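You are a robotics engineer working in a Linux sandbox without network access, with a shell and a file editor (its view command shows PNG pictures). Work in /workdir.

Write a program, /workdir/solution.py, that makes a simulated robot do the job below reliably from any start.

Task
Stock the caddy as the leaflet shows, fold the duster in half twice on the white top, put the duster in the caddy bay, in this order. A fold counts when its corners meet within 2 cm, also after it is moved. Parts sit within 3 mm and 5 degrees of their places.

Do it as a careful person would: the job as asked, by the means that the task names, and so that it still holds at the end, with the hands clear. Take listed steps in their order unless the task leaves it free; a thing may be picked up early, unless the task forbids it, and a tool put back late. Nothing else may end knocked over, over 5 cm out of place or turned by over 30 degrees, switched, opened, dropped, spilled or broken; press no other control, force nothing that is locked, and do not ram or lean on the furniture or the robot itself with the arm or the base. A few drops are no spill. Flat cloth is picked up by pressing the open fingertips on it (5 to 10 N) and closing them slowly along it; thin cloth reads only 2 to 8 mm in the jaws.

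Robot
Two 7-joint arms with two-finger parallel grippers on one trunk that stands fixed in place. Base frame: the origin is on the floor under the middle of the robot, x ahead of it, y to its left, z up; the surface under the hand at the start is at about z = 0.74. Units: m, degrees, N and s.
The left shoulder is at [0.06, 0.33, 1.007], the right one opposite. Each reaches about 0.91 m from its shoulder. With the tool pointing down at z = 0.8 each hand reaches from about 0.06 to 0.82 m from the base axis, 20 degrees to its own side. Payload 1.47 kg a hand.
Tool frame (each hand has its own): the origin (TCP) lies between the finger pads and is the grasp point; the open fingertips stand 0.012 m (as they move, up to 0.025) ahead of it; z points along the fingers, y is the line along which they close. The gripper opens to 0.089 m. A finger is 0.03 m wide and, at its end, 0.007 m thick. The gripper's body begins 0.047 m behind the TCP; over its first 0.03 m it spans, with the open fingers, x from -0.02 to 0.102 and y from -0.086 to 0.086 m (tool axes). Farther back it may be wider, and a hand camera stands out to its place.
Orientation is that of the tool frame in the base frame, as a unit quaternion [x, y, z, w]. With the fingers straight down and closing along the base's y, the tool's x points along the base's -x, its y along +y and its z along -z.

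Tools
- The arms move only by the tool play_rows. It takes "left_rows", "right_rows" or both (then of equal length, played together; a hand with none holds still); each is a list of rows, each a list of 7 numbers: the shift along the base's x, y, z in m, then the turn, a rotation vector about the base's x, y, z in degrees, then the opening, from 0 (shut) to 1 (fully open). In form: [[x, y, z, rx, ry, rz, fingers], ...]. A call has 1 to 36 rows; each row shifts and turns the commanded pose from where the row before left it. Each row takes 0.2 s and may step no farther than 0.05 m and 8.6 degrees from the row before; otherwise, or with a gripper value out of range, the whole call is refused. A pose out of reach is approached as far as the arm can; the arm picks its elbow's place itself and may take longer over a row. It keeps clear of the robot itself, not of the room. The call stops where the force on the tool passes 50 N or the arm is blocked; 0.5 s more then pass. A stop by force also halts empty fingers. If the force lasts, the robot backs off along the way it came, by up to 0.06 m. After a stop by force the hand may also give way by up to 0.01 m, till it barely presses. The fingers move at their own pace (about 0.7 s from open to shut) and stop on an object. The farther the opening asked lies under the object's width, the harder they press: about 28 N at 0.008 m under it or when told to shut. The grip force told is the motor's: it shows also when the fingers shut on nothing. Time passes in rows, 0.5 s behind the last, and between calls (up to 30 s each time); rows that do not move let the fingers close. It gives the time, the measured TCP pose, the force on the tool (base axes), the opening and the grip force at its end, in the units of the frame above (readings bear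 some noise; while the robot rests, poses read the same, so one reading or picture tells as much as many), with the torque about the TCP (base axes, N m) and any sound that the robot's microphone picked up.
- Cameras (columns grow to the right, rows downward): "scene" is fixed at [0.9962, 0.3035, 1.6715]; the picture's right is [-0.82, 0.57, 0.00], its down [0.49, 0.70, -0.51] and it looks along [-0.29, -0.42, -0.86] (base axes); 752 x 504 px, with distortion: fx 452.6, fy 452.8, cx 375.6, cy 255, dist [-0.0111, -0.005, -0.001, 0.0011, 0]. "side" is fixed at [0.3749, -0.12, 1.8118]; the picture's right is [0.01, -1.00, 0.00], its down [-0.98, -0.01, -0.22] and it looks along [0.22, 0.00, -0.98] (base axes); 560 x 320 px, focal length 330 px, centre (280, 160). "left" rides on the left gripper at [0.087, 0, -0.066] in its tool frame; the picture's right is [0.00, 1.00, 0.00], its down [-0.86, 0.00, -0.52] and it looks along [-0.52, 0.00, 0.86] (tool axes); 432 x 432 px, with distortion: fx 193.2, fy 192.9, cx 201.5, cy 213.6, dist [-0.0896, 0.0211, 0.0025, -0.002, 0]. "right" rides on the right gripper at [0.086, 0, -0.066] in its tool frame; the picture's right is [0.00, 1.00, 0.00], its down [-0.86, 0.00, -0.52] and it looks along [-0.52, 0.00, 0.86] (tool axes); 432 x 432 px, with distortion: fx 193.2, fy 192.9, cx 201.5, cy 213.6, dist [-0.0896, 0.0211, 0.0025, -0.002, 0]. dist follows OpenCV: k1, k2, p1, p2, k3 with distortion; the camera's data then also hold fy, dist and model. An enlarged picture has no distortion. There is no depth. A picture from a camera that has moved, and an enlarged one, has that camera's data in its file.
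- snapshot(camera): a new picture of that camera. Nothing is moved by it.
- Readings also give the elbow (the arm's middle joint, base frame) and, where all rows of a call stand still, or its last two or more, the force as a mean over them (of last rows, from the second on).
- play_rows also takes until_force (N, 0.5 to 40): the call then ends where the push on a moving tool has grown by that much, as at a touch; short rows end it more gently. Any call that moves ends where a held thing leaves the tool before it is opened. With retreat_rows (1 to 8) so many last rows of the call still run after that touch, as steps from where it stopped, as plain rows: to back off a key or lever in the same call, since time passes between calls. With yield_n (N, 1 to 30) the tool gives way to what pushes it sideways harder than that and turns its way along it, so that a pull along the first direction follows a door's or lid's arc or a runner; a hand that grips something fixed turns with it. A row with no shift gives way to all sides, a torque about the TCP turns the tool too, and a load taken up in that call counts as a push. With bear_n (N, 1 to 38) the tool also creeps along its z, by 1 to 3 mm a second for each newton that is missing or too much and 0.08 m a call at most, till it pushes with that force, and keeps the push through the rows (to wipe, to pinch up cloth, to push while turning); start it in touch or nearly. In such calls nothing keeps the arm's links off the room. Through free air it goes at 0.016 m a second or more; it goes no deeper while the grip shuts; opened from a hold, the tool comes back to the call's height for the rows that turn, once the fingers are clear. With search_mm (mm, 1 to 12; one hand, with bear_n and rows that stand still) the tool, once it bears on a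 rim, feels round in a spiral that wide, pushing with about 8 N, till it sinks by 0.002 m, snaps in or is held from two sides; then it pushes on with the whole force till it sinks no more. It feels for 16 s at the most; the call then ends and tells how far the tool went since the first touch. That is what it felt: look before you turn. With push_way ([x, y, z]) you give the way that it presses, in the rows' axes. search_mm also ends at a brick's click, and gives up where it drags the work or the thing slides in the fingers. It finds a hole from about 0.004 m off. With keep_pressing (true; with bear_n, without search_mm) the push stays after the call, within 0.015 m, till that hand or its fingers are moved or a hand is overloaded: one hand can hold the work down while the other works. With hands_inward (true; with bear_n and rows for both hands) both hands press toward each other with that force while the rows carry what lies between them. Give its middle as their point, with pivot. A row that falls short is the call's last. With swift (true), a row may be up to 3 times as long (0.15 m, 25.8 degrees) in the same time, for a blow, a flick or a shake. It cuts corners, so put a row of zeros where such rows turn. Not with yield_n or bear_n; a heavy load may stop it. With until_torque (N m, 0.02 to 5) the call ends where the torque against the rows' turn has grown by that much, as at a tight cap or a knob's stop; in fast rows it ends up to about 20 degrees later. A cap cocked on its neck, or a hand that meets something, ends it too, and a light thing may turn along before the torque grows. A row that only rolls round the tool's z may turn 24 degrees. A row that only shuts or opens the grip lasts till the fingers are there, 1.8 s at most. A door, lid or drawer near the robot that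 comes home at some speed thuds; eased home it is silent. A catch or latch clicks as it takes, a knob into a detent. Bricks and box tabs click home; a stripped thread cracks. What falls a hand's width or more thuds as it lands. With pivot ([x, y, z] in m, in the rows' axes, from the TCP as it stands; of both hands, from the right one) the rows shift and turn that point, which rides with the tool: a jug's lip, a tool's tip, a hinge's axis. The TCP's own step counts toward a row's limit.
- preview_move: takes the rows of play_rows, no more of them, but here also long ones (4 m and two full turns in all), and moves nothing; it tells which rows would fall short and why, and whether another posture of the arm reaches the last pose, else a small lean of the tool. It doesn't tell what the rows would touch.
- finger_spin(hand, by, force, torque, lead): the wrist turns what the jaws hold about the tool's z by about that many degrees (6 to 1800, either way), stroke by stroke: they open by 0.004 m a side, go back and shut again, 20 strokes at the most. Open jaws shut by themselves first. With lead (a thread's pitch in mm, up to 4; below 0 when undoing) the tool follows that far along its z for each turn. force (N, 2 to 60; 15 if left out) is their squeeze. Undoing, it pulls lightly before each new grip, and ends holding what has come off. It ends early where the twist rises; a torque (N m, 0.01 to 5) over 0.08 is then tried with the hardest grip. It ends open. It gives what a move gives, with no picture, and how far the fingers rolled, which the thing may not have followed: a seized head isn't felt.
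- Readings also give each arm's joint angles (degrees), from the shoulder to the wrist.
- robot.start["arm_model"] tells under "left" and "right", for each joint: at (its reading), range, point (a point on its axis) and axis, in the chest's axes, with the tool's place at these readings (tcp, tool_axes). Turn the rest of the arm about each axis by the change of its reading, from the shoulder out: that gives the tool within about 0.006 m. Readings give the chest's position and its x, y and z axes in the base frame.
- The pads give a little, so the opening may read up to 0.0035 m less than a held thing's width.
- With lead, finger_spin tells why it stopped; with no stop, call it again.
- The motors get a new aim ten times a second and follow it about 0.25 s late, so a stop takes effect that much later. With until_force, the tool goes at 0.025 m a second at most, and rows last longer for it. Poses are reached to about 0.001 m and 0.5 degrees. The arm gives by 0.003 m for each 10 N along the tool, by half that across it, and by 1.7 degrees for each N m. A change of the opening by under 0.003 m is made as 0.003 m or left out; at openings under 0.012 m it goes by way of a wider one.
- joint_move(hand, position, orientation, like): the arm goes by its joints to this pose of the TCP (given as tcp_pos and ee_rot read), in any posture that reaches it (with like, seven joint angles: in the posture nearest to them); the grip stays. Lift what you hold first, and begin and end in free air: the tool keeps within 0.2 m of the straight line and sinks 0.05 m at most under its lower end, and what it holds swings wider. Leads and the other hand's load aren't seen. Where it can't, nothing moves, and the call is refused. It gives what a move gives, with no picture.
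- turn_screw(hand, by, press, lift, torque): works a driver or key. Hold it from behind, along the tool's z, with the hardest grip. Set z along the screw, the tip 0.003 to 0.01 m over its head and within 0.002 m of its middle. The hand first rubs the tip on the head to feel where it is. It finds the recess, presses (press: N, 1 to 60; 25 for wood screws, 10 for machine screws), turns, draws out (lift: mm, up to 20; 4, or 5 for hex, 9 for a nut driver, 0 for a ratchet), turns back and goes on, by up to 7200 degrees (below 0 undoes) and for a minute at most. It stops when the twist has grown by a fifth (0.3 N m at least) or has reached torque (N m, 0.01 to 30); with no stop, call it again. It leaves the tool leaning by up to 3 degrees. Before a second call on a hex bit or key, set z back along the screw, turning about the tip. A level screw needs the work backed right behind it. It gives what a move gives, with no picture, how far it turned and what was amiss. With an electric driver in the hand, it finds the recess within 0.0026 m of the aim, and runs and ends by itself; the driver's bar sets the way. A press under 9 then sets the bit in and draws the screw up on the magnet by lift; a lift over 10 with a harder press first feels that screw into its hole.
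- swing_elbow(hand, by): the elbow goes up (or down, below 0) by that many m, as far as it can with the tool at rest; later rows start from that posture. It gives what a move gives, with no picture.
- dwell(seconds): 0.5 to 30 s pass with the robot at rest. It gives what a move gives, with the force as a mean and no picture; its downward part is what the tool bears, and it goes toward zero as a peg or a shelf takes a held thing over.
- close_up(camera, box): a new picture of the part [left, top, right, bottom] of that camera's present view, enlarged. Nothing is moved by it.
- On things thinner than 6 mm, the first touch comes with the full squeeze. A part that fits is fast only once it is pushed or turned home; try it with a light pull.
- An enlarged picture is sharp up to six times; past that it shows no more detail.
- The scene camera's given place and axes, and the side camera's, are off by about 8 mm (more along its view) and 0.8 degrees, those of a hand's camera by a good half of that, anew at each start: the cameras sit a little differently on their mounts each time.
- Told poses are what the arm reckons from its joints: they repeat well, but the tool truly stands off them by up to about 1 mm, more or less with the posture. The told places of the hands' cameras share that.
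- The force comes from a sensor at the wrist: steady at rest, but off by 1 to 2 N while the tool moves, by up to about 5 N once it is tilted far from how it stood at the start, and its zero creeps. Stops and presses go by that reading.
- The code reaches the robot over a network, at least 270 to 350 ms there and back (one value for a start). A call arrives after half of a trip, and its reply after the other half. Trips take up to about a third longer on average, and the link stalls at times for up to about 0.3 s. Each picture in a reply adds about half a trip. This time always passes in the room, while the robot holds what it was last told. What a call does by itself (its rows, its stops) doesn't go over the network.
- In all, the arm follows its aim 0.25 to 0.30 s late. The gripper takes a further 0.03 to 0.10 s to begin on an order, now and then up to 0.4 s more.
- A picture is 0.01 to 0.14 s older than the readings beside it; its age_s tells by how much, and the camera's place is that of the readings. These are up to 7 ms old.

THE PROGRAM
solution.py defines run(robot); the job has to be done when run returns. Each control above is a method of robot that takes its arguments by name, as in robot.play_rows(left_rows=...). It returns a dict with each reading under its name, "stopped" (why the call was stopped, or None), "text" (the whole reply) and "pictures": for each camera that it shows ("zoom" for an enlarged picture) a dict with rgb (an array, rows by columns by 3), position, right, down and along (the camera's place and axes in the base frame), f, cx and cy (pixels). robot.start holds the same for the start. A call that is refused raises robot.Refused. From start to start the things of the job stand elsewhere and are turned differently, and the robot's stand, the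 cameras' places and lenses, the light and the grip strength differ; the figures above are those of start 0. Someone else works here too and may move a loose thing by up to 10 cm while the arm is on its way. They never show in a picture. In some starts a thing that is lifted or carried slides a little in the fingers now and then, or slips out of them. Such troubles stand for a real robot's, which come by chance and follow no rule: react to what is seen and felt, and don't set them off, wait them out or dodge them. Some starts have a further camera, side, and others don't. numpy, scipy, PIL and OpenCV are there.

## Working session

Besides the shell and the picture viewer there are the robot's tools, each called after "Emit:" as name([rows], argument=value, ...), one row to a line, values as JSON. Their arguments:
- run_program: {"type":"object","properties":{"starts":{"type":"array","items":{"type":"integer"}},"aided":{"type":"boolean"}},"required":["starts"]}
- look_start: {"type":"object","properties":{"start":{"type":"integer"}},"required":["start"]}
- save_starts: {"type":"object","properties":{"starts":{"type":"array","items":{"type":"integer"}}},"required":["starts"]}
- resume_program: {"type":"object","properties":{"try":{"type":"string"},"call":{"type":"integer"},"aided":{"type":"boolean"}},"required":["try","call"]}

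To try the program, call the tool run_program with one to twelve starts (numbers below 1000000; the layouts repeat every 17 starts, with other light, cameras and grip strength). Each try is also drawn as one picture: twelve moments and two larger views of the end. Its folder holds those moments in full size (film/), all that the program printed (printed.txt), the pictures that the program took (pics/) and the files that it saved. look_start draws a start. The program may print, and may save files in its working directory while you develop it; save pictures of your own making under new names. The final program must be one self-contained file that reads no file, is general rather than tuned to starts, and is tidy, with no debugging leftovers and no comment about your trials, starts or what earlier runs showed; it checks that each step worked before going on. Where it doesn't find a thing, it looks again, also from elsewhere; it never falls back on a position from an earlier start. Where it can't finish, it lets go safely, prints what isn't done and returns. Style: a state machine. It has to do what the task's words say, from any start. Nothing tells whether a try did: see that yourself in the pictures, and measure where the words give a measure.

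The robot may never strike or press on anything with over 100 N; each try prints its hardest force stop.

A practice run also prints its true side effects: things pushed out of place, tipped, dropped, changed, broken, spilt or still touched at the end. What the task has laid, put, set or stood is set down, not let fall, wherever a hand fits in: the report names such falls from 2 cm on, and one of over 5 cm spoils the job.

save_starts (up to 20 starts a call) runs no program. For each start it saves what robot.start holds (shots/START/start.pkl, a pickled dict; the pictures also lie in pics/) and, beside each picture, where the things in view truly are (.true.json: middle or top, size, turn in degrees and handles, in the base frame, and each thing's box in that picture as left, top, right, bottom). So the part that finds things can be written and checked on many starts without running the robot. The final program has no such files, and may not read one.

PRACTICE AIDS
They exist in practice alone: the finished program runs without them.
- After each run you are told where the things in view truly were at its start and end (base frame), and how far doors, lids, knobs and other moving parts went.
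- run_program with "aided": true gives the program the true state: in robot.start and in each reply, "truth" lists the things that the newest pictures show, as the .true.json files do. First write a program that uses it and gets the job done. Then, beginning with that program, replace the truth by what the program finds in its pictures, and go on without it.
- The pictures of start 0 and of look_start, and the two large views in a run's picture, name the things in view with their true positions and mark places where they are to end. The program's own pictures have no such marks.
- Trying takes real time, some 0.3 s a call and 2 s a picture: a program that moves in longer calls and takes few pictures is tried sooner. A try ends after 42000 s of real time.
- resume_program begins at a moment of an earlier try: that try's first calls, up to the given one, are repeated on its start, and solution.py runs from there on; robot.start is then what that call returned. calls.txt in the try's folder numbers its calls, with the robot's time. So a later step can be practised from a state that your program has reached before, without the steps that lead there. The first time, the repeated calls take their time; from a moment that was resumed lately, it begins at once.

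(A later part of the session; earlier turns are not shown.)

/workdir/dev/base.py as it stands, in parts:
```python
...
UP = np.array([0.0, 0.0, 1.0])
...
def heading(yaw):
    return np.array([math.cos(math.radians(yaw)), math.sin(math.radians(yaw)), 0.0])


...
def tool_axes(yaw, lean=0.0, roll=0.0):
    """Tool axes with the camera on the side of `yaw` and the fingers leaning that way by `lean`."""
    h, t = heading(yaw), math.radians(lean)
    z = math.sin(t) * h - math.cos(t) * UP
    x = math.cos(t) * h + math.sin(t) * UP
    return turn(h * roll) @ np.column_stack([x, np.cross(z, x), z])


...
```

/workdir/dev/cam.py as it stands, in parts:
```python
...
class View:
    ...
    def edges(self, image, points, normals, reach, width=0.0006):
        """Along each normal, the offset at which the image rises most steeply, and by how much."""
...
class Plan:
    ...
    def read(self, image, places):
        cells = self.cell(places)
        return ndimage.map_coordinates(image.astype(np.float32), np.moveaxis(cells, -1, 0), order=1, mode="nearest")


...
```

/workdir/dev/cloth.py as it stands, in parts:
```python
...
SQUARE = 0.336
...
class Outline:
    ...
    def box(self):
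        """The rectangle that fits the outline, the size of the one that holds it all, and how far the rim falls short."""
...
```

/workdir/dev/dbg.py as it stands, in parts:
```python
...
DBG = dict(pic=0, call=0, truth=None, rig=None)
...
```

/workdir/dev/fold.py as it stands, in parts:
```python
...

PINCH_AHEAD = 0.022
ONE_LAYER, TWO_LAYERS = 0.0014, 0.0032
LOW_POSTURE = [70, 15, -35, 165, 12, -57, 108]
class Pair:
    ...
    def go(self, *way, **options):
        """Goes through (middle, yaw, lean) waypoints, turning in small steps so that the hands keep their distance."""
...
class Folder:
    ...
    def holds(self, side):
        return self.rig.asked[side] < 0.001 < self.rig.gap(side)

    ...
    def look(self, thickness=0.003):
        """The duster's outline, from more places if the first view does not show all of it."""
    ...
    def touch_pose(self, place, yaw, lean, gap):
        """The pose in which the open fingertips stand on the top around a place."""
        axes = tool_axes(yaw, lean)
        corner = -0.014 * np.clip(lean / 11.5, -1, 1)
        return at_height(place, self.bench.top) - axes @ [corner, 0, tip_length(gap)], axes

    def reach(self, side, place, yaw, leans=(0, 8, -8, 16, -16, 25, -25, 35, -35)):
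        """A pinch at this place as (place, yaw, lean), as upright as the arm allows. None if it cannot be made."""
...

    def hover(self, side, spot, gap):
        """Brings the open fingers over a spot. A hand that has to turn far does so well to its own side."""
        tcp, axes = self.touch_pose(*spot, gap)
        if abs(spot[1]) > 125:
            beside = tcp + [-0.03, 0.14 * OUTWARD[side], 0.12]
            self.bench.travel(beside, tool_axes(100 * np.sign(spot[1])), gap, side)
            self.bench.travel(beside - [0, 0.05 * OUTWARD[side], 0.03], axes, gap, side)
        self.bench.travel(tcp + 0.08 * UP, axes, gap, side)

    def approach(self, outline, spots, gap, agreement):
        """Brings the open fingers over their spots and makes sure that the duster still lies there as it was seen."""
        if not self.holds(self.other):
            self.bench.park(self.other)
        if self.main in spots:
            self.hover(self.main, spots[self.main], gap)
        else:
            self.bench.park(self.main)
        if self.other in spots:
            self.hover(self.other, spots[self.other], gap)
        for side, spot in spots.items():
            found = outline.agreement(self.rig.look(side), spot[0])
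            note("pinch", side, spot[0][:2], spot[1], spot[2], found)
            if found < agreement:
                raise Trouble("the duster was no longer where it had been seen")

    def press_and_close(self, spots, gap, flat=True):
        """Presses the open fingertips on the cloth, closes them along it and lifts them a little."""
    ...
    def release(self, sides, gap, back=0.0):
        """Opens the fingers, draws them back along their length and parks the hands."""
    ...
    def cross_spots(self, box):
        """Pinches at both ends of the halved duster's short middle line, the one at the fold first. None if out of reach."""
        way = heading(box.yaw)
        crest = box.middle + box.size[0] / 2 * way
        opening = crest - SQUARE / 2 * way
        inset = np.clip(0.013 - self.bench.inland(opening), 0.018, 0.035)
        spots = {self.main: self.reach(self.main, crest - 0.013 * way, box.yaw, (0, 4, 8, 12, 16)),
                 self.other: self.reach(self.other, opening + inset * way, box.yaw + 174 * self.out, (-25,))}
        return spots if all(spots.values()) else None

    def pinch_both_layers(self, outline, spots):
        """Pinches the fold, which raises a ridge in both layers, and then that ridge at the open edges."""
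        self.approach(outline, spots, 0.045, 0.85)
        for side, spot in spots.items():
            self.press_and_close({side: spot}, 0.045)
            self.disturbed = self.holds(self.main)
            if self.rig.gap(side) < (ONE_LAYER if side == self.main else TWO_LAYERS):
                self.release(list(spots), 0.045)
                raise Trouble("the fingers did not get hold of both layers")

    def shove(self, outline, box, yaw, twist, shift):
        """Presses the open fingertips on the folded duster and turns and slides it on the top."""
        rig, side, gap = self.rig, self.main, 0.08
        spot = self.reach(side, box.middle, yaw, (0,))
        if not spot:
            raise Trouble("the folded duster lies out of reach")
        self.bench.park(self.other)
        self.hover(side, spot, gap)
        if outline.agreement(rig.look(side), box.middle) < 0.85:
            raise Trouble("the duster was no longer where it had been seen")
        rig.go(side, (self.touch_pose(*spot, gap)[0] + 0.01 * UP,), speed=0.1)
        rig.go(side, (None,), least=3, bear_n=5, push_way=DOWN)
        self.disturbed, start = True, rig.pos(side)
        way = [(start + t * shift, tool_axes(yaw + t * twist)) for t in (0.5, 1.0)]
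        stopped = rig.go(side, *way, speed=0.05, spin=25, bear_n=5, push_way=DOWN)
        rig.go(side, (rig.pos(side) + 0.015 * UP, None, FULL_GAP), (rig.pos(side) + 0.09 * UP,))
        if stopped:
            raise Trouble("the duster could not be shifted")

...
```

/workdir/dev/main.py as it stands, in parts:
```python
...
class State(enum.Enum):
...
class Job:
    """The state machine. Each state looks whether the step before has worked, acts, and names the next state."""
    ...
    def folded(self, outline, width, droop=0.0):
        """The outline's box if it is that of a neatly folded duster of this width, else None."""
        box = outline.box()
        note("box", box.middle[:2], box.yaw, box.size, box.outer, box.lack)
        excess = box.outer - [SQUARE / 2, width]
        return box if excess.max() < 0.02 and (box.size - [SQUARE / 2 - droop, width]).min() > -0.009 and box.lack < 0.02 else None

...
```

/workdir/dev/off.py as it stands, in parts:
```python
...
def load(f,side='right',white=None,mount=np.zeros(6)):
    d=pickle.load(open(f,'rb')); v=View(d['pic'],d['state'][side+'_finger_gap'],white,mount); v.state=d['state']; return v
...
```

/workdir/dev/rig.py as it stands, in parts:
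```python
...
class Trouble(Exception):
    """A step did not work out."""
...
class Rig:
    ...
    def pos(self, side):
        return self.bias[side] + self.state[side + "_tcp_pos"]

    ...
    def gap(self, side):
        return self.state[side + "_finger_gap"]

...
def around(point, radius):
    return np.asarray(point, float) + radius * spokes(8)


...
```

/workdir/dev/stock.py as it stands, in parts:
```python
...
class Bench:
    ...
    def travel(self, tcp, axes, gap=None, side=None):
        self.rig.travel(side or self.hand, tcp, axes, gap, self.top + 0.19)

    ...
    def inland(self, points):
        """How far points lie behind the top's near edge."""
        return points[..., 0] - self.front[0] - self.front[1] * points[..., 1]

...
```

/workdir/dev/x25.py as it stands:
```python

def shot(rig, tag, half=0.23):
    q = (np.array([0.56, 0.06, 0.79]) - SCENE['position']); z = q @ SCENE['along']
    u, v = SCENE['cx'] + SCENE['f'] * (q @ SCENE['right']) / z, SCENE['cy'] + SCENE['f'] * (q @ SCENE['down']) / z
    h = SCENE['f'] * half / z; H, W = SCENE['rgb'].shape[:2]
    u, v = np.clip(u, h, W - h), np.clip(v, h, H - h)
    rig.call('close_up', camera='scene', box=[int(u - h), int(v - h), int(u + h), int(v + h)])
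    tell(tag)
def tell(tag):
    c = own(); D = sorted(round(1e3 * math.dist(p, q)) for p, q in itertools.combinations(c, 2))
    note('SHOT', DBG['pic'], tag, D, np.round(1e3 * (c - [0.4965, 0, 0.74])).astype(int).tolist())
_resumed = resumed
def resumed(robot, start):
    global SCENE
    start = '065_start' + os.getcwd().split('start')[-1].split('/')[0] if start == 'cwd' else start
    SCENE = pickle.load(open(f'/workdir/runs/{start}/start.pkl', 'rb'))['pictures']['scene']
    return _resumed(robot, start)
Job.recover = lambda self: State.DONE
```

View /workdir/v/a.png

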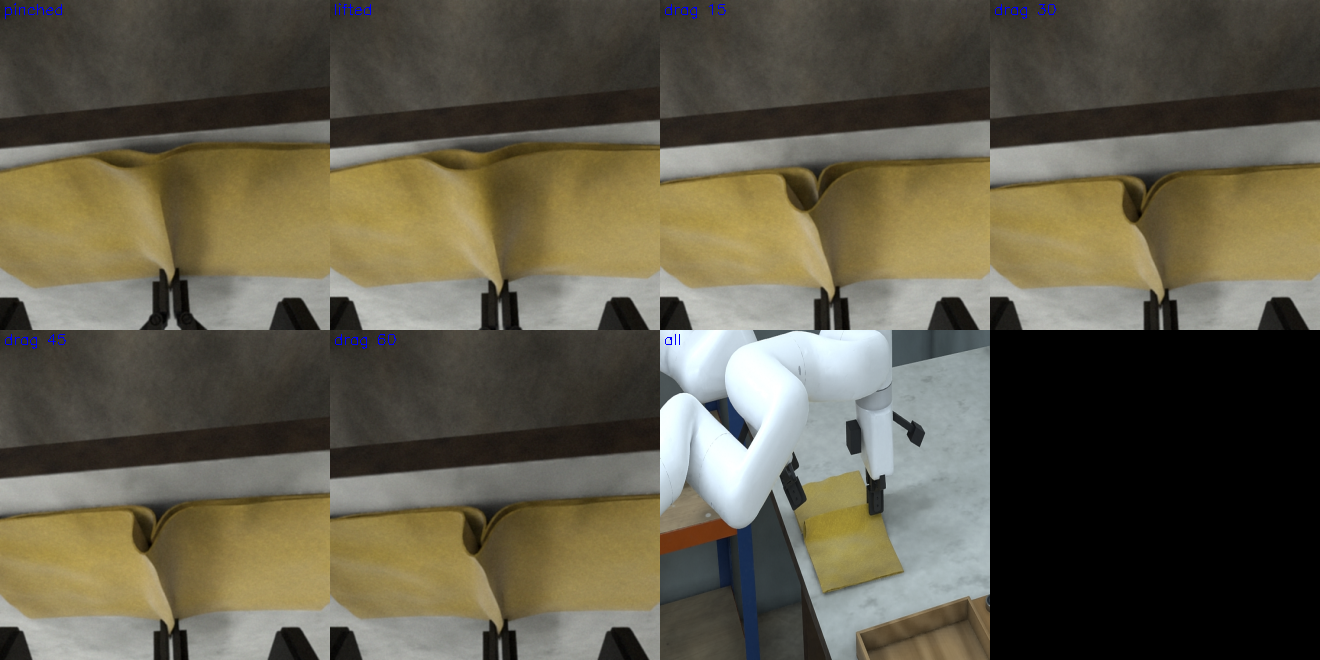

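```bash
cd /workdir/dev; python3 - <<'EOF'
s=open('fold.py').read()
a=s.index('    def pinch_both_layers'); b=s.index('    def shove')
s=s[:a]+'''    def pinch_both_layers(self, outline, spots):
        """Pinches the fold and tows it a little, which raises a ridge in both layers, and takes that ridge at the open edges."""
        rig, (place, yaw, lean) = self.rig, spots[self.other]
        self.approach(outline, spots, 0.045, 0.85)
        self.press_and_close({self.main: spots[self.main]}, 0.045)
        if self.holds(self.main):
            self.disturbed, way, start = True, heading(spots[self.main][1]), rig.pos(self.main) + 0.012 * UP
            rig.go(self.main, (start,), (start + TOW * way,), speed=0.05, settle=2)
            note("towed", rig.pos(self.main) - start)
            tcp, axes = self.touch_pose(place + (rig.pos(self.main) - start) @ way * way, yaw, lean, 0.02)
            rig.go(self.other, (tcp + 0.04 * UP, axes), (tcp + 0.004 * UP,), speed=0.08)
            rig.go(self.other, (None, None, 0.0), least=5, settle=2)
        note("gaps", [rig.gap(side) for side in spots])
        if not self.holds(self.main) or rig.gap(self.other) < TWO_LAYERS:
            self.release(list(spots), 0.045)
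            raise Trouble("the fingers did not get hold of both layers")

'''+s[b:]
s=s.replace("PINCH_AHEAD = 0.022\n","PINCH_AHEAD, TOW = 0.022, 0.02\n")
open('fold.py','w').write(s)
EOF
cat > x26.py <<'EOF'
_n2 = note
def note(*a):
    _n2(*a)
    if a[0] in ('towed', 'gaps', 'hanging'):
        rig = DBG['rig']
        if a[0] == 'hanging': shot(rig, a[0])
        else: rig.look('left', around([0.56, 0.05, 0.75], 0.09)); tell(a[0])
Job.corners_meet = lambda *a: True
def stow(self):
    outline = self.look(0.006); tell('laid')
    self.folded(outline, SQUARE / 2); shot(self.rig, 'laid')
    return State.DONE
Job.stow = stow
Job.finish = lambda self: None
EOF
./gx 065_start44 278 FOLD_TWICE "x25.py x26.py"
```

```text
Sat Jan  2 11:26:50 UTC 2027
```

Emit:
resume_program(try="065_start44", call=278, aided=true)

```text
start 44: the program ran to its end; ended at 663 s after 32 calls; force stops 0; side effects: none; picture: runs/068_start44/film.png
truly, at the start (base frame, m): spare capacitor middle [0.572, -0.195, 0.766], turned -98.0 degrees; spare capacitor middle [0.757, -0.123, 0.766], turned -105.0 degrees; spare capacitor middle [0.549, -0.072, 0.766], turned -66.0 degrees; spare capacitor middle [0.635, 0.04, 0.766], turned -106.0 degrees; spare capacitor middle [0.709, -0.127, 0.766], turned -91.0 degrees; spare bearing middle [0.56, -0.139, 0.745], turned -72.0 degrees; spare bearing middle [0.645, -0.141, 0.745], turned -124.0 degrees; spare bearing middle [0.724, -0.056, 0.745], turned -74.0 degrees; rubber bobbin middle [0.646, -0.024, 0.753], turned -84.0 degrees; rubber bobbin middle [0.807, -0.126, 0.753], turned -99.0 degrees; duster middle [0.671, 0.211, 0.761], its own corners [[0.72, 0.25, 0.741], [0.786, 0.159, 0.742], [0.646, 0.246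, 0.792], [0.588, 0.315, 0.744]], 22% lying open; white top top [0.845, -0.065, 0.74], turned -90.0 degrees; caddy bay top [0.649, -0.375, 0.746], turned -90.0 degrees
truly, at the end (base frame, m): spare capacitor middle [0.857, -0.422, 0.772], turned -107.0 degrees; spare capacitor middle [0.857, -0.471, 0.772], turned -112.0 degrees; spare capacitor middle [0.857, -0.279, 0.772], turned -78.0 degrees; spare capacitor middle [0.857, -0.327, 0.772], turned -124.0 degrees; spare capacitor middle [0.857, -0.375, 0.772], turned -98.0 degrees; spare bearing middle [0.799, -0.279, 0.773], turned -82.0 degrees; spare bearing middle [0.799, -0.327, 0.773], turned -133.0 degrees; spare bearing middle [0.799, -0.375, 0.773], turned -87.0 degrees; rubber bobbin middle [0.799, -0.422, 0.781], turned -98.0 degrees; rubber bobbin middle [0.799, -0.471, 0.781], turned -104.0 degrees; duster middle [0.59, -0.012, 0.744], its own corners [[0.523, 0.079, 0.744], [0.504, 0.065, 0.745], [0.509, 0.067, 0.741], [0.527, 0.074, 0.741]], 27% lying open; white top top [0.845, -0.065, 0.74], turned -90.0 degrees; caddy bay top [0.65, -0.375, 0.746], turned -90.0 degrees
```

```bash
cd /workdir/dev; ./rr 068 3 330; ./ll 068 "" 170 | sed -n 5,40p
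```

```text
 # box [.584 .049] -.269 [.165 .333] [.17 .338] .003
 # gaps [.003]
 # SHOT 292 gaps [2,8,326,328,330,332] [[22,-115,2][21,-113,1][24,217,1][24,213,8]]
 # SHOT 294 towed [2,8,303,304,307,308] [[24,-103,3][23,-102,2][27,205,1][27,201,8]]
 # gaps [.003,.003]
 # SHOT 297 gaps [21,24,262,278,283,299] [[10,-84,1][23,-100,4][23,199,1][12,178,7]]
 # SHOT 301 hanging [6,10,22,24,27,31] [[-31,70,-44][-36,56,-63][-30,58,-62][-23,69,-39]]
304 t649.0/146 |l[.672 .056 .865] F[ 1.1 -1.2 .1] g30.0/0 |r[ .668 -.091 .861] F[ .3 -.3 .8] g29.7/0 ['right hand out of reach,approached as far as the arm can: row 6 (row 6: the arm is stretched; sho
 # SHOT 309 laid [7,7,19,19,24,25] [[27,79,4][8,65,5][13,67,1][31,74,1]]
 # box [ .593 -.012] -4.610 [.176 .168 ] [.184 .172] .010
 # SHOT 310 laid [7,7,19,19,24,25] [[27,79,4][8,65,5][13,67,1][31,74,1]]
 # box [.584 .049] -.269 [.165 .333] [.17 .338] .003
281 joint t592.6/4 |l[.459 .329 1.080] F[ .2 -.1 . ] g30.0/0 
282 t595.3/6 |r[.655 .049 .844] F[ .4 -.2 .3] g45.3/0 
283 t598.7/7 |l[.491 .188 .886] F[ .3 -.8 -.5] g44.7/0 
284 t603.4/9 |l[.489 .140 .857] F[-.1 . .3] g44.7/0 
285 t604.9/10 |l[.521 .049 .846] F[-.1 -.2 .8] g44.7/0 
286 pic right 
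 # pinch right [.654 .049 ] -.269 0 1.0
287 pic left 
 # pinch left [.517 .049] 173.730 -25 1.0
288 t607.8/13 |r[.654 .048 .772] F[ .6 -.3 .3] g45.3/0 
289 t609.3/15 |r[.655 .049 .766] F[-.9 -1.2 5.8] g45.3/1 
290 t612.6/26 |r[.656 .049 .767] F[ .1 -1.5 8.6] g3.6/28 
291 t615.2/33 |r[.653 .048 .768] F[.6 . .8] g3.6/28 
 # gaps [.003]
292 pic left 
 # SHOT 292 gaps [2,8,326,328,330,332] [[22,-115,2][21,-113,1][24,217,1][24,213,8]]
293 t617.9/41 |r[.673 .049 .779] F[ .4 -.3 .5] g3.6/28 
 # towed [ .019 .000 -.001 ]
294 pic left 
 # SHOT 294 towed [2,8,303,304,307,308] [[24,-103,3][23,-102,2][27,205,1][27,201,8]]
295 t620.5/47 |l[.538 .048 .772] F[-.4 -.2 .3] g44.7/0 
296 t628.4/68 |l[.538 .049 .772] F[ .4 -.6 .4] g3.6/28 
 # gaps [.003,.003]
297 pic left 
 # SHOT 297 gaps [21,24,262,278,283,299] [[10,-84,1][23,-100,4][23,199,1][12,178,7]]
298 t632.2/80 |l[.510 .048 .944] F[ .4 -.7 -.4] g3.6/28 |r[.642 .048 .947] F[ .5 -.2 .6] g3.6/28 
299 t639.9/113 |l[.454 .041 .859] F[ .5 -1.7 .4] g3.6/28 |r[ .453 -.091 .860] F[.5 .4 .6] g3.6/28 
 # hanging TRUE [6,12,24,24,26,29] [[-28,71,-43][-29,56,-62][-24,58,-62][-18,69,-39]]
 # SHOT 301 hanging [6,10,22,24,27,31] [[-31,70,-44][-36,56,-63][-30,58,-62][-23,69,-39]]
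302 t645.1/137 |l[.662 .041 .772] F[ .4 -1.9 1.8] g3.6/28 |r[ .661 -.091 .776 ] F[.7 .2 2.1] g3.6/28 
303 t646.9/143 |l[.663 .041 .772] F[ .7 -1.3 1. ] g30.0/0 |r[ .661 -.091 .775 ] F[ .4 -.4 .4] g29.7/0 
304 t649.0/146 |l[.672 .056 .865] F[ 1.1 -1.2 .1] g30.0/0 |r[ .668 -.091 .861] F[ .3 -.3 .8] g29.7/0 ['right hand out of reach,approached as far as the arm can: row 6 (ro
305 joint t651.8/147 |l[.525 .147 1.077] F[-.2 -.6 -.5] g30.0/0 
306 joint t655.4/149 |l[.629 .369 1.080] F[ .1 -.3 . ] g30.0/0 
307 joint t658.8/152 |r[ .630 -.370 1.080] F[ .6 -.4 .4] g29.7/0 
```

View /workdir/v/a.png

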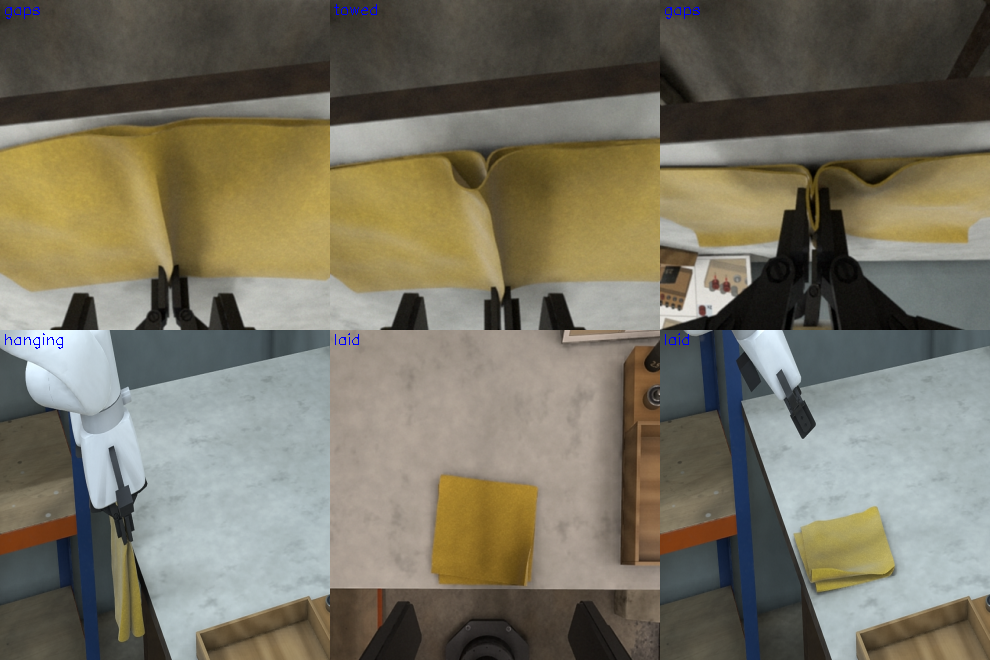

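```bash
cd /workdir/dev; python3 - <<'EOF'
s=open('fold.py').read()
a=s.index('    def pinch_both_layers'); b=s.index('    def shove')
s=s[:a]+'''    def pinch_both_layers(self, outline, spots):
        """Pinches the fold and tows it a little, which raises a ridge in both layers, and takes that ridge at the open edges."""
        rig, (crest, yaw, lean), (opening, *attitude) = self.rig, spots[self.main], spots[self.other]
        self.approach(outline, spots, 0.044, 0.85)
        self.press_and_close({self.main: spots[self.main]}, 0.044)
        if self.holds(self.main):
            self.disturbed, tow, axes = True, TOW * heading(yaw), tool_axes(yaw, lean + 8)
            tips = rig.pos(self.main) + PINCH_AHEAD * rig.axes(self.main)[:, 2] + 0.012 * UP
            rig.go(self.main, (rig.pos(self.main) + 0.012 * UP,), (tips + tow - PINCH_AHEAD * axes[:, 2], axes), speed=0.05, settle=2)
            note("towed")
            tcp, axes = self.touch_pose(opening + tow, *attitude, 0.02)
            rig.go(self.other, (tcp + 0.05 * UP, axes), (tcp + CLEAR * UP,), speed=0.08)
            rig.go(self.other, (None, None, 0.0), least=5, settle=2)
        note("gaps", [rig.gap(side) for side in spots])
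        if not self.holds(self.main) or rig.gap(self.other) < TWO_LAYERS:
            self.release(list(spots), 0.045)
            raise Trouble("the fingers did not get hold of both layers")

'''+s[b:]
s=s.replace("PINCH_AHEAD, TOW = 0.022, 0.02\n","PINCH_AHEAD, TOW, CLEAR = 0.022, 0.034, 0.011\n")
s=s.replace("""        inset = np.clip(0.013 - self.bench.inland(opening), 0.018, 0.035)
""","")
s=s.replace("self.other: self.reach(self.other, opening + inset * way, box.yaw + 174 * self.out, (-25,))}","self.other: (opening + 0.01 * way, box.yaw + 174 * self.out, -25)}")
open('fold.py','w').write(s)
EOF
./gx 065_start44 278 FOLD_TWICE "x25.py x26.py"
```

```text
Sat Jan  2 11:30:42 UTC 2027
```

Emit:
resume_program(try="065_start44", call=278, aided=true)

```text
start 44: the program ran to its end; ended at 638 s after 26 calls; force stops 0; side effects: none; picture: runs/069_start44/film.png
truly, at the start (base frame, m): spare capacitor middle [0.572, -0.195, 0.766], turned -98.0 degrees; spare capacitor middle [0.757, -0.123, 0.766], turned -105.0 degrees; spare capacitor middle [0.549, -0.072, 0.766], turned -66.0 degrees; spare capacitor middle [0.635, 0.04, 0.766], turned -106.0 degrees; spare capacitor middle [0.709, -0.127, 0.766], turned -91.0 degrees; spare bearing middle [0.56, -0.139, 0.745], turned -72.0 degrees; spare bearing middle [0.645, -0.141, 0.745], turned -124.0 degrees; spare bearing middle [0.724, -0.056, 0.745], turned -74.0 degrees; rubber bobbin middle [0.646, -0.024, 0.753], turned -84.0 degrees; rubber bobbin middle [0.807, -0.126, 0.753], turned -99.0 degrees; duster middle [0.671, 0.211, 0.761], its own corners [[0.72, 0.25, 0.741], [0.786, 0.159, 0.742], [0.646, 0.246, 0.792], [0.588, 0.315, 0.744]], 22% lying open; white top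 top [0.845, -0.065, 0.74], turned -90.0 degrees; caddy bay top [0.649, -0.375, 0.746], turned -90.0 degrees
truly, at the end (base frame, m): spare capacitor middle [0.857, -0.422, 0.772], turned -107.0 degrees; spare capacitor middle [0.857, -0.471, 0.772], turned -112.0 degrees; spare capacitor middle [0.857, -0.279, 0.772], turned -78.0 degrees; spare capacitor middle [0.857, -0.327, 0.772], turned -124.0 degrees; spare capacitor middle [0.857, -0.375, 0.772], turned -98.0 degrees; spare bearing middle [0.799, -0.279, 0.773], turned -82.0 degrees; spare bearing middle [0.799, -0.327, 0.773], turned -133.0 degrees; spare bearing middle [0.799, -0.375, 0.773], turned -87.0 degrees; rubber bobbin middle [0.799, -0.422, 0.781], turned -98.0 degrees; rubber bobbin middle [0.799, -0.471, 0.781], turned -104.0 degrees; duster middle [0.612, 0.049, 0.744], its own corners [[0.531, -0.097, 0.743], [0.53, -0.095, 0.741], [0.532, 0.197, 0.741], [0.532, 0.193, 0.748]], 44% lying open; white top top [0.845, -0.065, 0.74], turned -90.0 degrees; caddy bay top [0.65, -0.375, 0.746], turned -90.0 degrees; wooden caddy middle [0.711, -0.375, 0.769], turned -90.0 degrees
FOLD_TWICE: the fingers did not get hold of both layers
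```

```bash
cd /workdir/dev; ./rr 069 3 330; ./ll 069 "^(29[3-9]|30[0-5])" 170
```

```text
 # box [.584 .049] -.269 [.165 .333] [.17 .338] .003
 # gaps [.003]
 # SHOT 295 gaps [2,8,325,327,329,331] [[23,-114,2][22,-112,1][23,217,1][23,213,8]]
 # SHOT 297 towed [2,8,288,290,292,294] [[35,-97,3][34,-95,2][36,197,1][36,193,8]]
298 t623.2/51 |l[.513 .049 .847] F[ .1 -.4 .2] g42.9/0 ['left hand out of reach,approached as far as the arm can: row 1 (row 1: the arm would meet the other arm; short by .014 m and .0 degrees)']
 # gaps [.003,.0]
 # SHOT 300 gaps [2,8,288,290,292,294] [[35,-97,3][34,-95,2][36,197,1][36,193,8]]
 # TROUBLE the fingers did not get hold of both layers
293 t616.8/30 |r[.656 .050 .767] F[.2 .1 7.9] g3.9/26 
294 t618.7/37 |r[.654 .048 .768] F[ .5 -.1 .3] g3.9/26 
295 pic left 
296 t621.7/45 |r[.685 .049 .780] F[ .3 -.3 .3] g3.9/26 
297 pic left 
298 t623.2/51 |l[.513 .049 .847] F[ .1 -.4 .2] g42.9/0 ['left hand out of reach,approached as far as the arm can: row 1 (row 1: the arm would meet the other arm; short by
299 t626.5/61 |l[.513 .049 .847] F[ . -.4 .2] g0.0/20 
300 pic left 
301 t629.4/67 |l[.513 .049 .847] F[ .2 -.5 .3] g44.7/0 |r[.685 .049 .780] F[ .5 -.3 .3] g45.3/0 
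302 t631.5/68 |l[.513 .049 .927] F[ .3 -.2 -.3] g44.7/0 |r[.685 .048 .859 ] F[ .5 -.2 . ] g44.7/0 
303 joint t633.8/69 |r[ .630 -.371 1.080] F[ .8 -.6 .2] g45.3/0 
304 joint t637.6/71 |l[.629 .370 1.079] F[ .4 -.6 -.4] g44.7/0 
```

View /workdir/v/a.png

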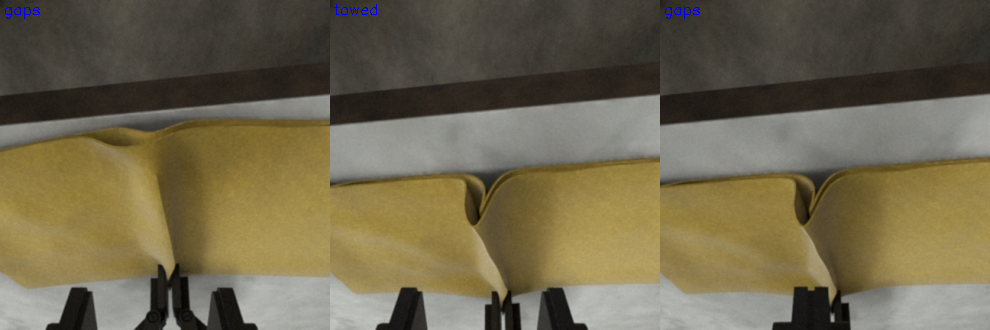

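```bash
cd /workdir/dev; python3 - <<'EOF'
s=open('fold.py').read()
a=s.index('    def pinch_both_layers'); b=s.index('    def shove')
s=s[:a]+'''    def pinch_both_layers(self, outline, spots):
        """Pinches the fold and tows it a little, which raises a ridge in both layers, and takes that ridge at the open edges."""
        rig, (opening, *attitude) = self.rig, spots[self.other]
        self.approach(outline, spots, 0.044, 0.85)
        self.press_and_close({self.main: spots[self.main]}, 0.044)
        if self.holds(self.main):
            self.disturbed, way, start = True, heading(spots[self.main][1]), rig.pos(self.main) + 0.012 * UP
            rig.go(self.main, (start,), (start + TOW * way,), speed=0.05, settle=2)
            note("towed")
            tcp, axes = self.touch_pose(opening + (rig.pos(self.main) - start) @ way * way, *attitude, 0.02)
            rig.go(self.other, (tcp + 0.05 * UP, axes), (tcp + CLEAR * UP,), speed=0.08)
            rig.go(self.other, (None, None, 0.0), least=5, settle=2)
        note("gaps", [rig.gap(side) for side in spots])
        if not self.holds(self.main) or rig.gap(self.other) < TWO_LAYERS:
            self.release(list(spots), 0.045)
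            raise Trouble("the fingers did not get hold of both layers")

'''+s[b:]
s=s.replace("0.022, 0.034, 0.011\n","0.022, 0.024, 0.011\n")
open('fold.py','w').write(s)
EOF
./gx 065_start44 278 FOLD_TWICE "x25.py x26.py"
```

```text
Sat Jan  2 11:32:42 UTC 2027
```

Emit:
resume_program(try="065_start44", call=278, aided=true)

```text
start 44: the program ran to its end; ended at 638 s after 26 calls; force stops 0; side effects: none; picture: runs/070_start44/film.png
truly, at the start (base frame, m): spare capacitor middle [0.572, -0.195, 0.766], turned -98.0 degrees; spare capacitor middle [0.757, -0.123, 0.766], turned -105.0 degrees; spare capacitor middle [0.549, -0.072, 0.766], turned -66.0 degrees; spare capacitor middle [0.635, 0.04, 0.766], turned -106.0 degrees; spare capacitor middle [0.709, -0.127, 0.766], turned -91.0 degrees; spare bearing middle [0.56, -0.139, 0.745], turned -72.0 degrees; spare bearing middle [0.645, -0.141, 0.745], turned -124.0 degrees; spare bearing middle [0.724, -0.056, 0.745], turned -74.0 degrees; rubber bobbin middle [0.646, -0.024, 0.753], turned -84.0 degrees; rubber bobbin middle [0.807, -0.126, 0.753], turned -99.0 degrees; duster middle [0.671, 0.211, 0.761], its own corners [[0.72, 0.25, 0.741], [0.786, 0.159, 0.742], [0.646, 0.246, 0.792], [0.588, 0.315, 0.744]], 22% lying open; white top top [0.845, -0.065, 0.74], turned -90.0 degrees; caddy bay top [0.649, -0.375, 0.746], turned -90.0 degrees
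truly, at the end (base frame, m): spare capacitor middle [0.857, -0.422, 0.772], turned -107.0 degrees; spare capacitor middle [0.857, -0.471, 0.772], turned -112.0 degrees; spare capacitor middle [0.857, -0.279, 0.772], turned -78.0 degrees; spare capacitor middle [0.857, -0.327, 0.772], turned -124.0 degrees; spare capacitor middle [0.857, -0.375, 0.772], turned -98.0 degrees; spare bearing middle [0.799, -0.279, 0.773], turned -82.0 degrees; spare bearing middle [0.799, -0.327, 0.773], turned -133.0 degrees; spare bearing middle [0.799, -0.375, 0.773], turned -87.0 degrees; rubber bobbin middle [0.799, -0.422, 0.781], turned -98.0 degrees; rubber bobbin middle [0.799, -0.471, 0.781], turned -104.0 degrees; duster middle [0.603, 0.049, 0.744], its own corners [[0.522, -0.098, 0.743], [0.521, -0.097, 0.742], [0.525, 0.2, 0.741], [0.525, 0.196, 0.748]], 44% lying open; white top top [0.845, -0.065, 0.74], turned -90.0 degrees; caddy bay top [0.65, -0.375, 0.746], turned -90.0 degrees; wooden caddy middle [0.711, -0.375, 0.769], turned -90.0 degrees
FOLD_TWICE: the fingers did not get hold of both layers
```

```bash
cd /workdir/dev; ./rr 070 3 330; ./ll 070 "^(29[3-9]|30[0-5])" 170
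```

```text
 # box [.584 .049] -.269 [.165 .333] [.17 .338] .003
 # gaps [.003]
 # SHOT 295 gaps [2,8,325,327,329,331] [[23,-114,2][22,-112,1][23,217,1][23,213,8]]
 # SHOT 297 towed [2,8,293,294,297,298] [[26,-98,4][25,-97,2][29,200,1][29,196,8]]
298 t622.9/55 |l[.513 .049 .845] F[ .4 -.7 -.3] g42.9/0 ['left hand out of reach,approached as far as the arm can: row 1 (row 1: the arm would meet the other arm; short by .009 m and .0 degrees)']
 # gaps [.003,.0]
 # SHOT 300 gaps [2,8,293,294,297,298] [[26,-98,4][25,-97,2][29,200,1][29,196,8]]
302 t630.9/72 |l[.513 .049 .877] F[ .4 -.4 -.3] g44.7/0 |r[.676 .048 .804] F[ .3 -.3 .3] g44.7/0 ['right hand out of reach,approached as far as the arm can: row 3 (row 3: the arm would meet the other 
 # TROUBLE the fingers did not get hold of both layers
293 t616.4/32 |r[.656 .05 .767] F[.5 .3 7.3] g3.9/27 
294 t618.3/40 |r[.653 .049 .768] F[ .6 -.2 .6] g3.9/28 
295 pic left 
296 t621.3/49 |r[.677 .048 .781 ] F[ .5 -.2 .5] g3.9/28 
297 pic left 
298 t622.9/55 |l[.513 .049 .845] F[ .4 -.7 -.3] g42.9/0 ['left hand out of reach,approached as far as the arm can: row 1 (row 1: the arm would meet the other arm; short b
299 t626.4/66 |l[.514 .049 .845] F[ .3 -.6 -.2] g0.0/20 
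300 pic left 
301 t629.5/71 |l[.514 .049 .845] F[ .3 -.6 -.3] g44.7/0 |r[.677 .048 .781] F[ .5 -.3 .5] g44.7/0 
302 t630.9/72 |l[.513 .049 .877] F[ .4 -.4 -.3] g44.7/0 |r[.676 .048 .804] F[ .3 -.3 .3] g44.7/0 ['right hand out of reach,approached as far as the arm can: row 3 (row 3:
303 joint t634.7/74 |r[ .631 -.369 1.080] F[ .8 -.2 .3] g44.7/0 
304 joint t638.2/75 |l[.629 .369 1.080] F[ .4 -.5 . ] g44.7/0 
```

View /workdir/v/a.png

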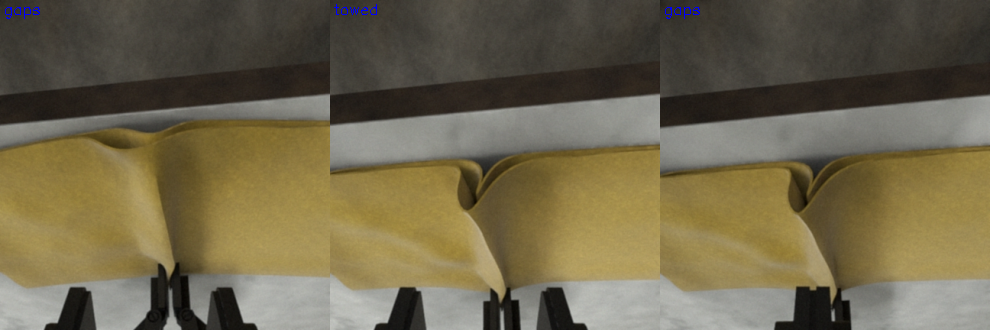

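```bash
cd /workdir/dev; for r in 068 070; do grep -E "^(28[2-9]|29[0-8]) |REF" ../runs/${r}_start44/log.txt | grep -v " pic" | sed -E 's/ +/ /g; s/F\[[^]]*\]//g; s/play_ //' | cut -c1-150; echo; done; python3 -c "
import pickle
s=pickle.load(open('/workdir/runs/065_start44/start.pkl','rb'))
print(s['arm_model']['left']['range'])"; ls ../runs/070_start44/film | head -20
```

```text
282 t595.3/6 |r[0.6555 0.0499 0.8445]  g45.3/0 J[27, 60, 13, 46, -12, 75, 37] 
283 t598.7/7 |l[0.491 0.1888 0.8866]  g44.7/0 J[-9, 3, 28, 128, -2, 50, 120] 
284 t603.4/9 |l[0.4896 0.1407 0.8573]  g44.7/0 J[117, 35, -86, 142, 64, 25, 156] 
285 t604.9/10 |l[0.521 0.0492 0.8465]  g44.7/0 J[107, 45, -74, 126, 62, 30, 168] 
288 t607.8/13 |r[0.6544 0.0488 0.7724]  g45.3/0 J[26, 63, 13, 52, -12, 65, 38] 
289 t609.3/15 |r[0.6555 0.0497 0.7663]  g45.3/1 J[27, 64, 12, 52, -12, 65, 38] 
290 t612.6/26 |r[0.6567 0.0493 0.7674]  g3.6/28 J[26, 64, 12, 52, -12, 64, 38] 
291 t615.2/33 |r[0.6532 0.0484 0.7682]  g3.6/28 J[26, 63, 12, 53, -12, 64, 38] 
293 t617.9/41 |r[0.6731 0.049 0.7792]  g3.6/28 J[28, 71, 12, 38, -12, 72, 36] 
295 t620.5/47 |l[0.5387 0.0486 0.7723]  g44.7/0 J[94, 50, -58, 122, 75, 22, 158] 
296 t628.4/68 |l[0.5386 0.0491 0.7729]  g3.6/28 J[94, 50, -58, 122, 75, 22, 158] 
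298 t632.2/80 |l[0.5104 0.0483 0.9443]  g3.6/28 J[120, 46, -94, 125, 54, 44, 173] |r[0.6425 0.0489 0.9475]  g3.6/28 J[29, 56, 12, 36, -10, 88, 37] 

282 t594.3/6 |r[0.6555 0.0502 0.8466]  g44.1/0 J[27, 60, 14, 46, -12, 75, 37] 
283 t597.7/7 |l[0.4829 0.1885 0.8871]  g42.9/0 J[-9, 2, 28, 129, -1, 49, 119] 
284 t600.8/9 |l[0.4826 0.1404 0.8574]  g42.9/0 J[-60, -19, 92, 147, 36, 12, 175] 
285 t602.2/9 |l[0.5122 0.0491 0.8463]  g42.9/0 J[-75, -36, 111, 130, 50, 22, 175] 
286 t603.6/10 |l[0.5117 0.0492 0.9311]  g42.9/0 J[-61, -41, 90, 127, 49, 38, 175] 
287 joint t607.4/12 |l[0.5123 0.0487 0.9291]  g42.9/0 J[6, 31, 49, 95, 130, -54, 68] 
288 t609.0/13 |l[0.5121 0.0498 0.8483]  g42.9/0 J[15, 33, 37, 102, 125, -42, 77] 
291 t611.7/15 |r[0.6537 0.0495 0.7712]  g44.1/0 J[25, 64, 16, 52, -15, 66, 39] 
292 t613.1/18 |r[0.6548 0.0498 0.7662]  g44.4/1 J[25, 65, 15, 51, -15, 66, 39] 
293 t616.4/32 |r[0.656 0.05 0.7675]  g3.9/27 J[25, 65, 15, 51, -15, 65, 39] 
294 t618.3/40 |r[0.6539 0.0493 0.7684]  g3.9/28 J[26, 64, 15, 51, -15, 66, 39] 
296 t621.3/49 |r[0.6775 0.0489 0.781 ]  g3.9/28 J[28, 77, 14, 26, -14, 78, 35] 
298 t622.9/55 |l[0.5139 0.049 0.8459]  g42.9/0 J[15, 33, 36, 102, 125, -42, 77] ['left hand out of reach, approached as far as the arm can: row 1 (row

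[[-175.0, 175.0], [-116.0, 118.0], [-175.0, 175.0], [-3.0, 181.0], [-175.0, 175.0], [-95.0, 178.0], [-175.0, 175.0]]
00_583s.png
01_583s.png
02_583s.png
03_616s.png
04_616s.png
05_616s.png
06_616s.png
07_616s.png
08_616s.png
09_638s.png
10_638s.png
11_638s.png
```

```bash
cd /workdir/dev; python3 - <<'EOF'
s=open('fold.py').read()
s=s.replace("self.other: (opening + 0.01 * way, box.yaw + 174 * self.out, -25)}","self.other: (opening + 0.018 * way, box.yaw, 48)}")
a=s.index('    def hover'); b=s.index('    def approach')
s=s[:a]+'''    def hover(self, side, spot, gap):
        tcp, axes = self.touch_pose(*spot, gap)
        self.bench.travel(tcp + 0.08 * UP, axes, gap, side)

'''+s[b:]
s=s.replace("0.022, 0.024, 0.011\n","0.022, 0.024, 0.009\n")
open('fold.py','w').write(s)
EOF
./gx 065_start44 278 FOLD_TWICE "x25.py x26.py"
```

```text
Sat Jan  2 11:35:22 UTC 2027
```

Emit:
resume_program(try="065_start44", call=278, aided=true)

```text
start 44: the program ran to its end; ended at 647 s after 32 calls; force stops 0; side effects: none; picture: runs/071_start44/film.png
truly, at the start (base frame, m): spare capacitor middle [0.572, -0.195, 0.766], turned -98.0 degrees; spare capacitor middle [0.757, -0.123, 0.766], turned -105.0 degrees; spare capacitor middle [0.549, -0.072, 0.766], turned -66.0 degrees; spare capacitor middle [0.635, 0.04, 0.766], turned -106.0 degrees; spare capacitor middle [0.709, -0.127, 0.766], turned -91.0 degrees; spare bearing middle [0.56, -0.139, 0.745], turned -72.0 degrees; spare bearing middle [0.645, -0.141, 0.745], turned -124.0 degrees; spare bearing middle [0.724, -0.056, 0.745], turned -74.0 degrees; rubber bobbin middle [0.646, -0.024, 0.753], turned -84.0 degrees; rubber bobbin middle [0.807, -0.126, 0.753], turned -99.0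 degrees; duster middle [0.671, 0.211, 0.761], its own corners [[0.72, 0.25, 0.741], [0.786, 0.159, 0.742], [0.646, 0.246, 0.792], [0.588, 0.315, 0.744]], 22% lying open; white top top [0.845, -0.065, 0.74], turned -90.0 degrees; caddy bay top [0.649, -0.375, 0.746], turned -90.0 degrees
truly, at the end (base frame, m): spare capacitor middle [0.857, -0.422, 0.772], turned -107.0 degrees; spare capacitor middle [0.857, -0.471, 0.772], turned -112.0 degrees; spare capacitor middle [0.857, -0.279, 0.772], turned -78.0 degrees; spare capacitor middle [0.857, -0.327, 0.772], turned -124.0 degrees; spare capacitor middle [0.857, -0.375, 0.772], turned -98.0 degrees; spare bearing middle [0.799, -0.279, 0.773], turned -82.0 degrees; spare bearing middle [0.799, -0.327, 0.773], turned -133.0 degrees; spare bearing middle [0.799, -0.375, 0.773], turned -87.0 degrees; rubber bobbin middle [0.799, -0.422, 0.781], turned -98.0 degrees; rubber bobbin middle [0.799, -0.471, 0.781], turned -104.0 degrees; duster middle [0.574, 0.042, 0.759], its own corners [[0.503, 0.06, 0.743], [0.507, 0.058, 0.745], [0.504, 0.066, 0.743], [0.501, 0.074, 0.741]], 19% lying open; white top top [0.845, -0.065, 0.74], turned -90.0 degrees; caddy bay top [0.65, -0.375, 0.746], turned -90.0 degrees
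```

```bash
cd /workdir/dev; ./rr 071 3 330;  grep -E "^(28[2-9]|29[0-9]|30.) |REF" ../runs/071_start44/log.txt | grep -v " pic" | sed -E 's/ +/ /g; s/F\[[^]]*\]//g; s/play_ //; s/(\.[0-9]{3})[0-9]+/\1/g' | cut -c1-220
```

```text
 # box [.584 .049] -.269 [.165 .333] [.17 .338] .003
 # gaps [.003]
 # SHOT 293 gaps [2,8,325,326,329,330] [[23,-113,2][22,-112,1][23,217,1][23,213,8]]
 # SHOT 295 towed [2,8,293,294,297,298] [[25,-98,3][24,-97,2][31,200,1][31,196,8]]
 # gaps [.003,.004]
 # SHOT 298 gaps [2,8,261,262,265,266] [[15,-81,3][16,-82,1][18,184,1][18,180,8]]
300 t627.1/80 |l[.497 .054 .939] F[.2 . . ] g4.5/22 |r[.641 .030 .948] F[ .7 -.1 .3] g3.9/28 ['right hand out of reach,approached as far as the arm can: row 3 (row 3: joint 4 at its end (1 is at the s
 # SHOT 302 hanging [4,5,8,9,12,13] [[-4,54,32][-3,56,29][-4,61,27][-4,67,33]]
303 t630.1/94 |l[.499 .053 .931] F[ . -.7 -.1] g4.5/22 |r[.641 .029 .946] F[ .4 -.4 .5] g3.9/28 ['right hand out of reach,approached as far as the arm can: row 1 (row 1: joint 4 at its end (1 is at th
305 t634.0/98 |l[.474 .061 .987 ] F[ . -.5 . ] g30.3/0 |r[.639 .027 1.004] F[ .7 -.4 .4] g30.0/0 ['right hand out of reach,approached as far as the arm can: row 4 (row 4: the arm is stretched; short b
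 # SHOT 309 laid [5,6,9,9,14,18] [[7,60,3][11,58,5][8,66,3][5,74,1]]
 # box [.579 .044] -5.498 [.172 .115 ] [.188 .123] .032
 # SHOT 310 laid [5,6,9,9,14,18] [[7,60,3][11,58,5][8,66,3][5,74,1]]
282 t594.5/5 |r[0.654 0.048 0.843]  g44.1/0 J[27, 60, 14, 47, -12, 74, 37] 
283 t597.2/6 |l[0.509 0.049 0.845]  g44.1/0 J[-70, -43, 105, 143, -23, -13, 77] 
284 t598.5/7 |l[0.509 0.049 0.930]  g44.1/0 J[-54, -30, 87, 142, -25, 0, 69] 
285 joint t602.2/9 |l[0.509 0.049 0.929]  g44.1/0 J[55, 17, 0, 121, 101, -39, -61] 
286 t603.6/10 |l[0.509 0.049 0.846]  g44.1/0 J[57, 27, -2, 129, 80, -38, -33] 
289 t606.4/12 |r[0.654 0.049 0.772]  g44.1/0 J[27, 64, 13, 51, -12, 66, 38] 
290 t608.0/15 |r[0.654 0.049 0.766]  g44.4/0 J[27, 65, 12, 51, -12, 66, 38] 
291 t611.3/28 |r[0.656 0.050 0.767]  g3.9/28 J[27, 65, 12, 50, -12, 66, 38] 
292 t613.1/34 |r[0.654 0.049 0.769]  g3.9/28 J[27, 64, 12, 51, -12, 66, 38] 
294 t616.0/41 |r[0.677 0.048 0.781 ]  g3.9/28 J[30, 78, 10, 22, -10, 80, 34] 
296 t618.7/48 |l[0.531 0.049 0.776]  g44.1/0 J[52, 39, -1, 127, 63, -40, -17] 
297 t622.0/57 |l[0.531 0.049 0.776]  g4.5/22 J[52, 39, -1, 127, 63, -40, -16] 
299 t625.6/73 |l[0.501 0.049 0.938]  g4.5/22 J[55, 15, 1, 122, 104, -39, -64] |r[0.646 0.048 0.946]  g3.9/28 J[33, 64, 0, 22, 0, 94, 33] 
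300 t627.1/80 |l[0.497 0.054 0.939]  g4.5/22 J[54, 9, 0, 131, 93, -32, -63] |r[0.641 0.030 0.948]  g3.9/28 J[31, 77, 0, -4, 2, 106, 41] ['right hand out of reach, approached as far as the arm can: row 3 (row 3: joint 4 a
303 t630.1/94 |l[0.499 0.053 0.931]  g4.5/22 J[13, 9, 40, 135, 82, -32, -59] |r[0.641 0.029 0.946]  g3.9/28 J[31, 77, 0, -3, 2, 106, 42] ['right hand out of reach, approached as far as the arm can: row 1 (row 1: joint 4 
304 t632.4/97 |l[0.499 0.053 0.931]  g30.3/0 J[13, 9, 40, 135, 81, -32, -59] |r[0.641 0.029 0.946]  g30.0/0 J[31, 77, 0, -3, 2, 106, 42] 
305 t634.0/98 |l[0.474 0.061 0.987 ]  g30.3/0 J[13, -1, 41, 130, 111, -29, -87] |r[0.639 0.027 1.004]  g30.0/0 J[31, 57, 0, 25, 2, 98, 42] ['right hand out of reach, approached as far as the arm can: row 4 (row 4: the ar
306 joint t638.1/100 |l[0.629 0.369 1.079]  g30.3/0 J[15, -4, -20, 114, 2, 40, -6] 
307 joint t641.7/102 |r[ 0.631 -0.369 1.080]  g30.0/0 J[12, -4, -16, 114, 2, 40, -5] 
308 t645.2/103 |r[ 0.505 -0.031 0.979]  g88.8/0 J[22, -2, 16, 126, -32, 36, 61] 
```

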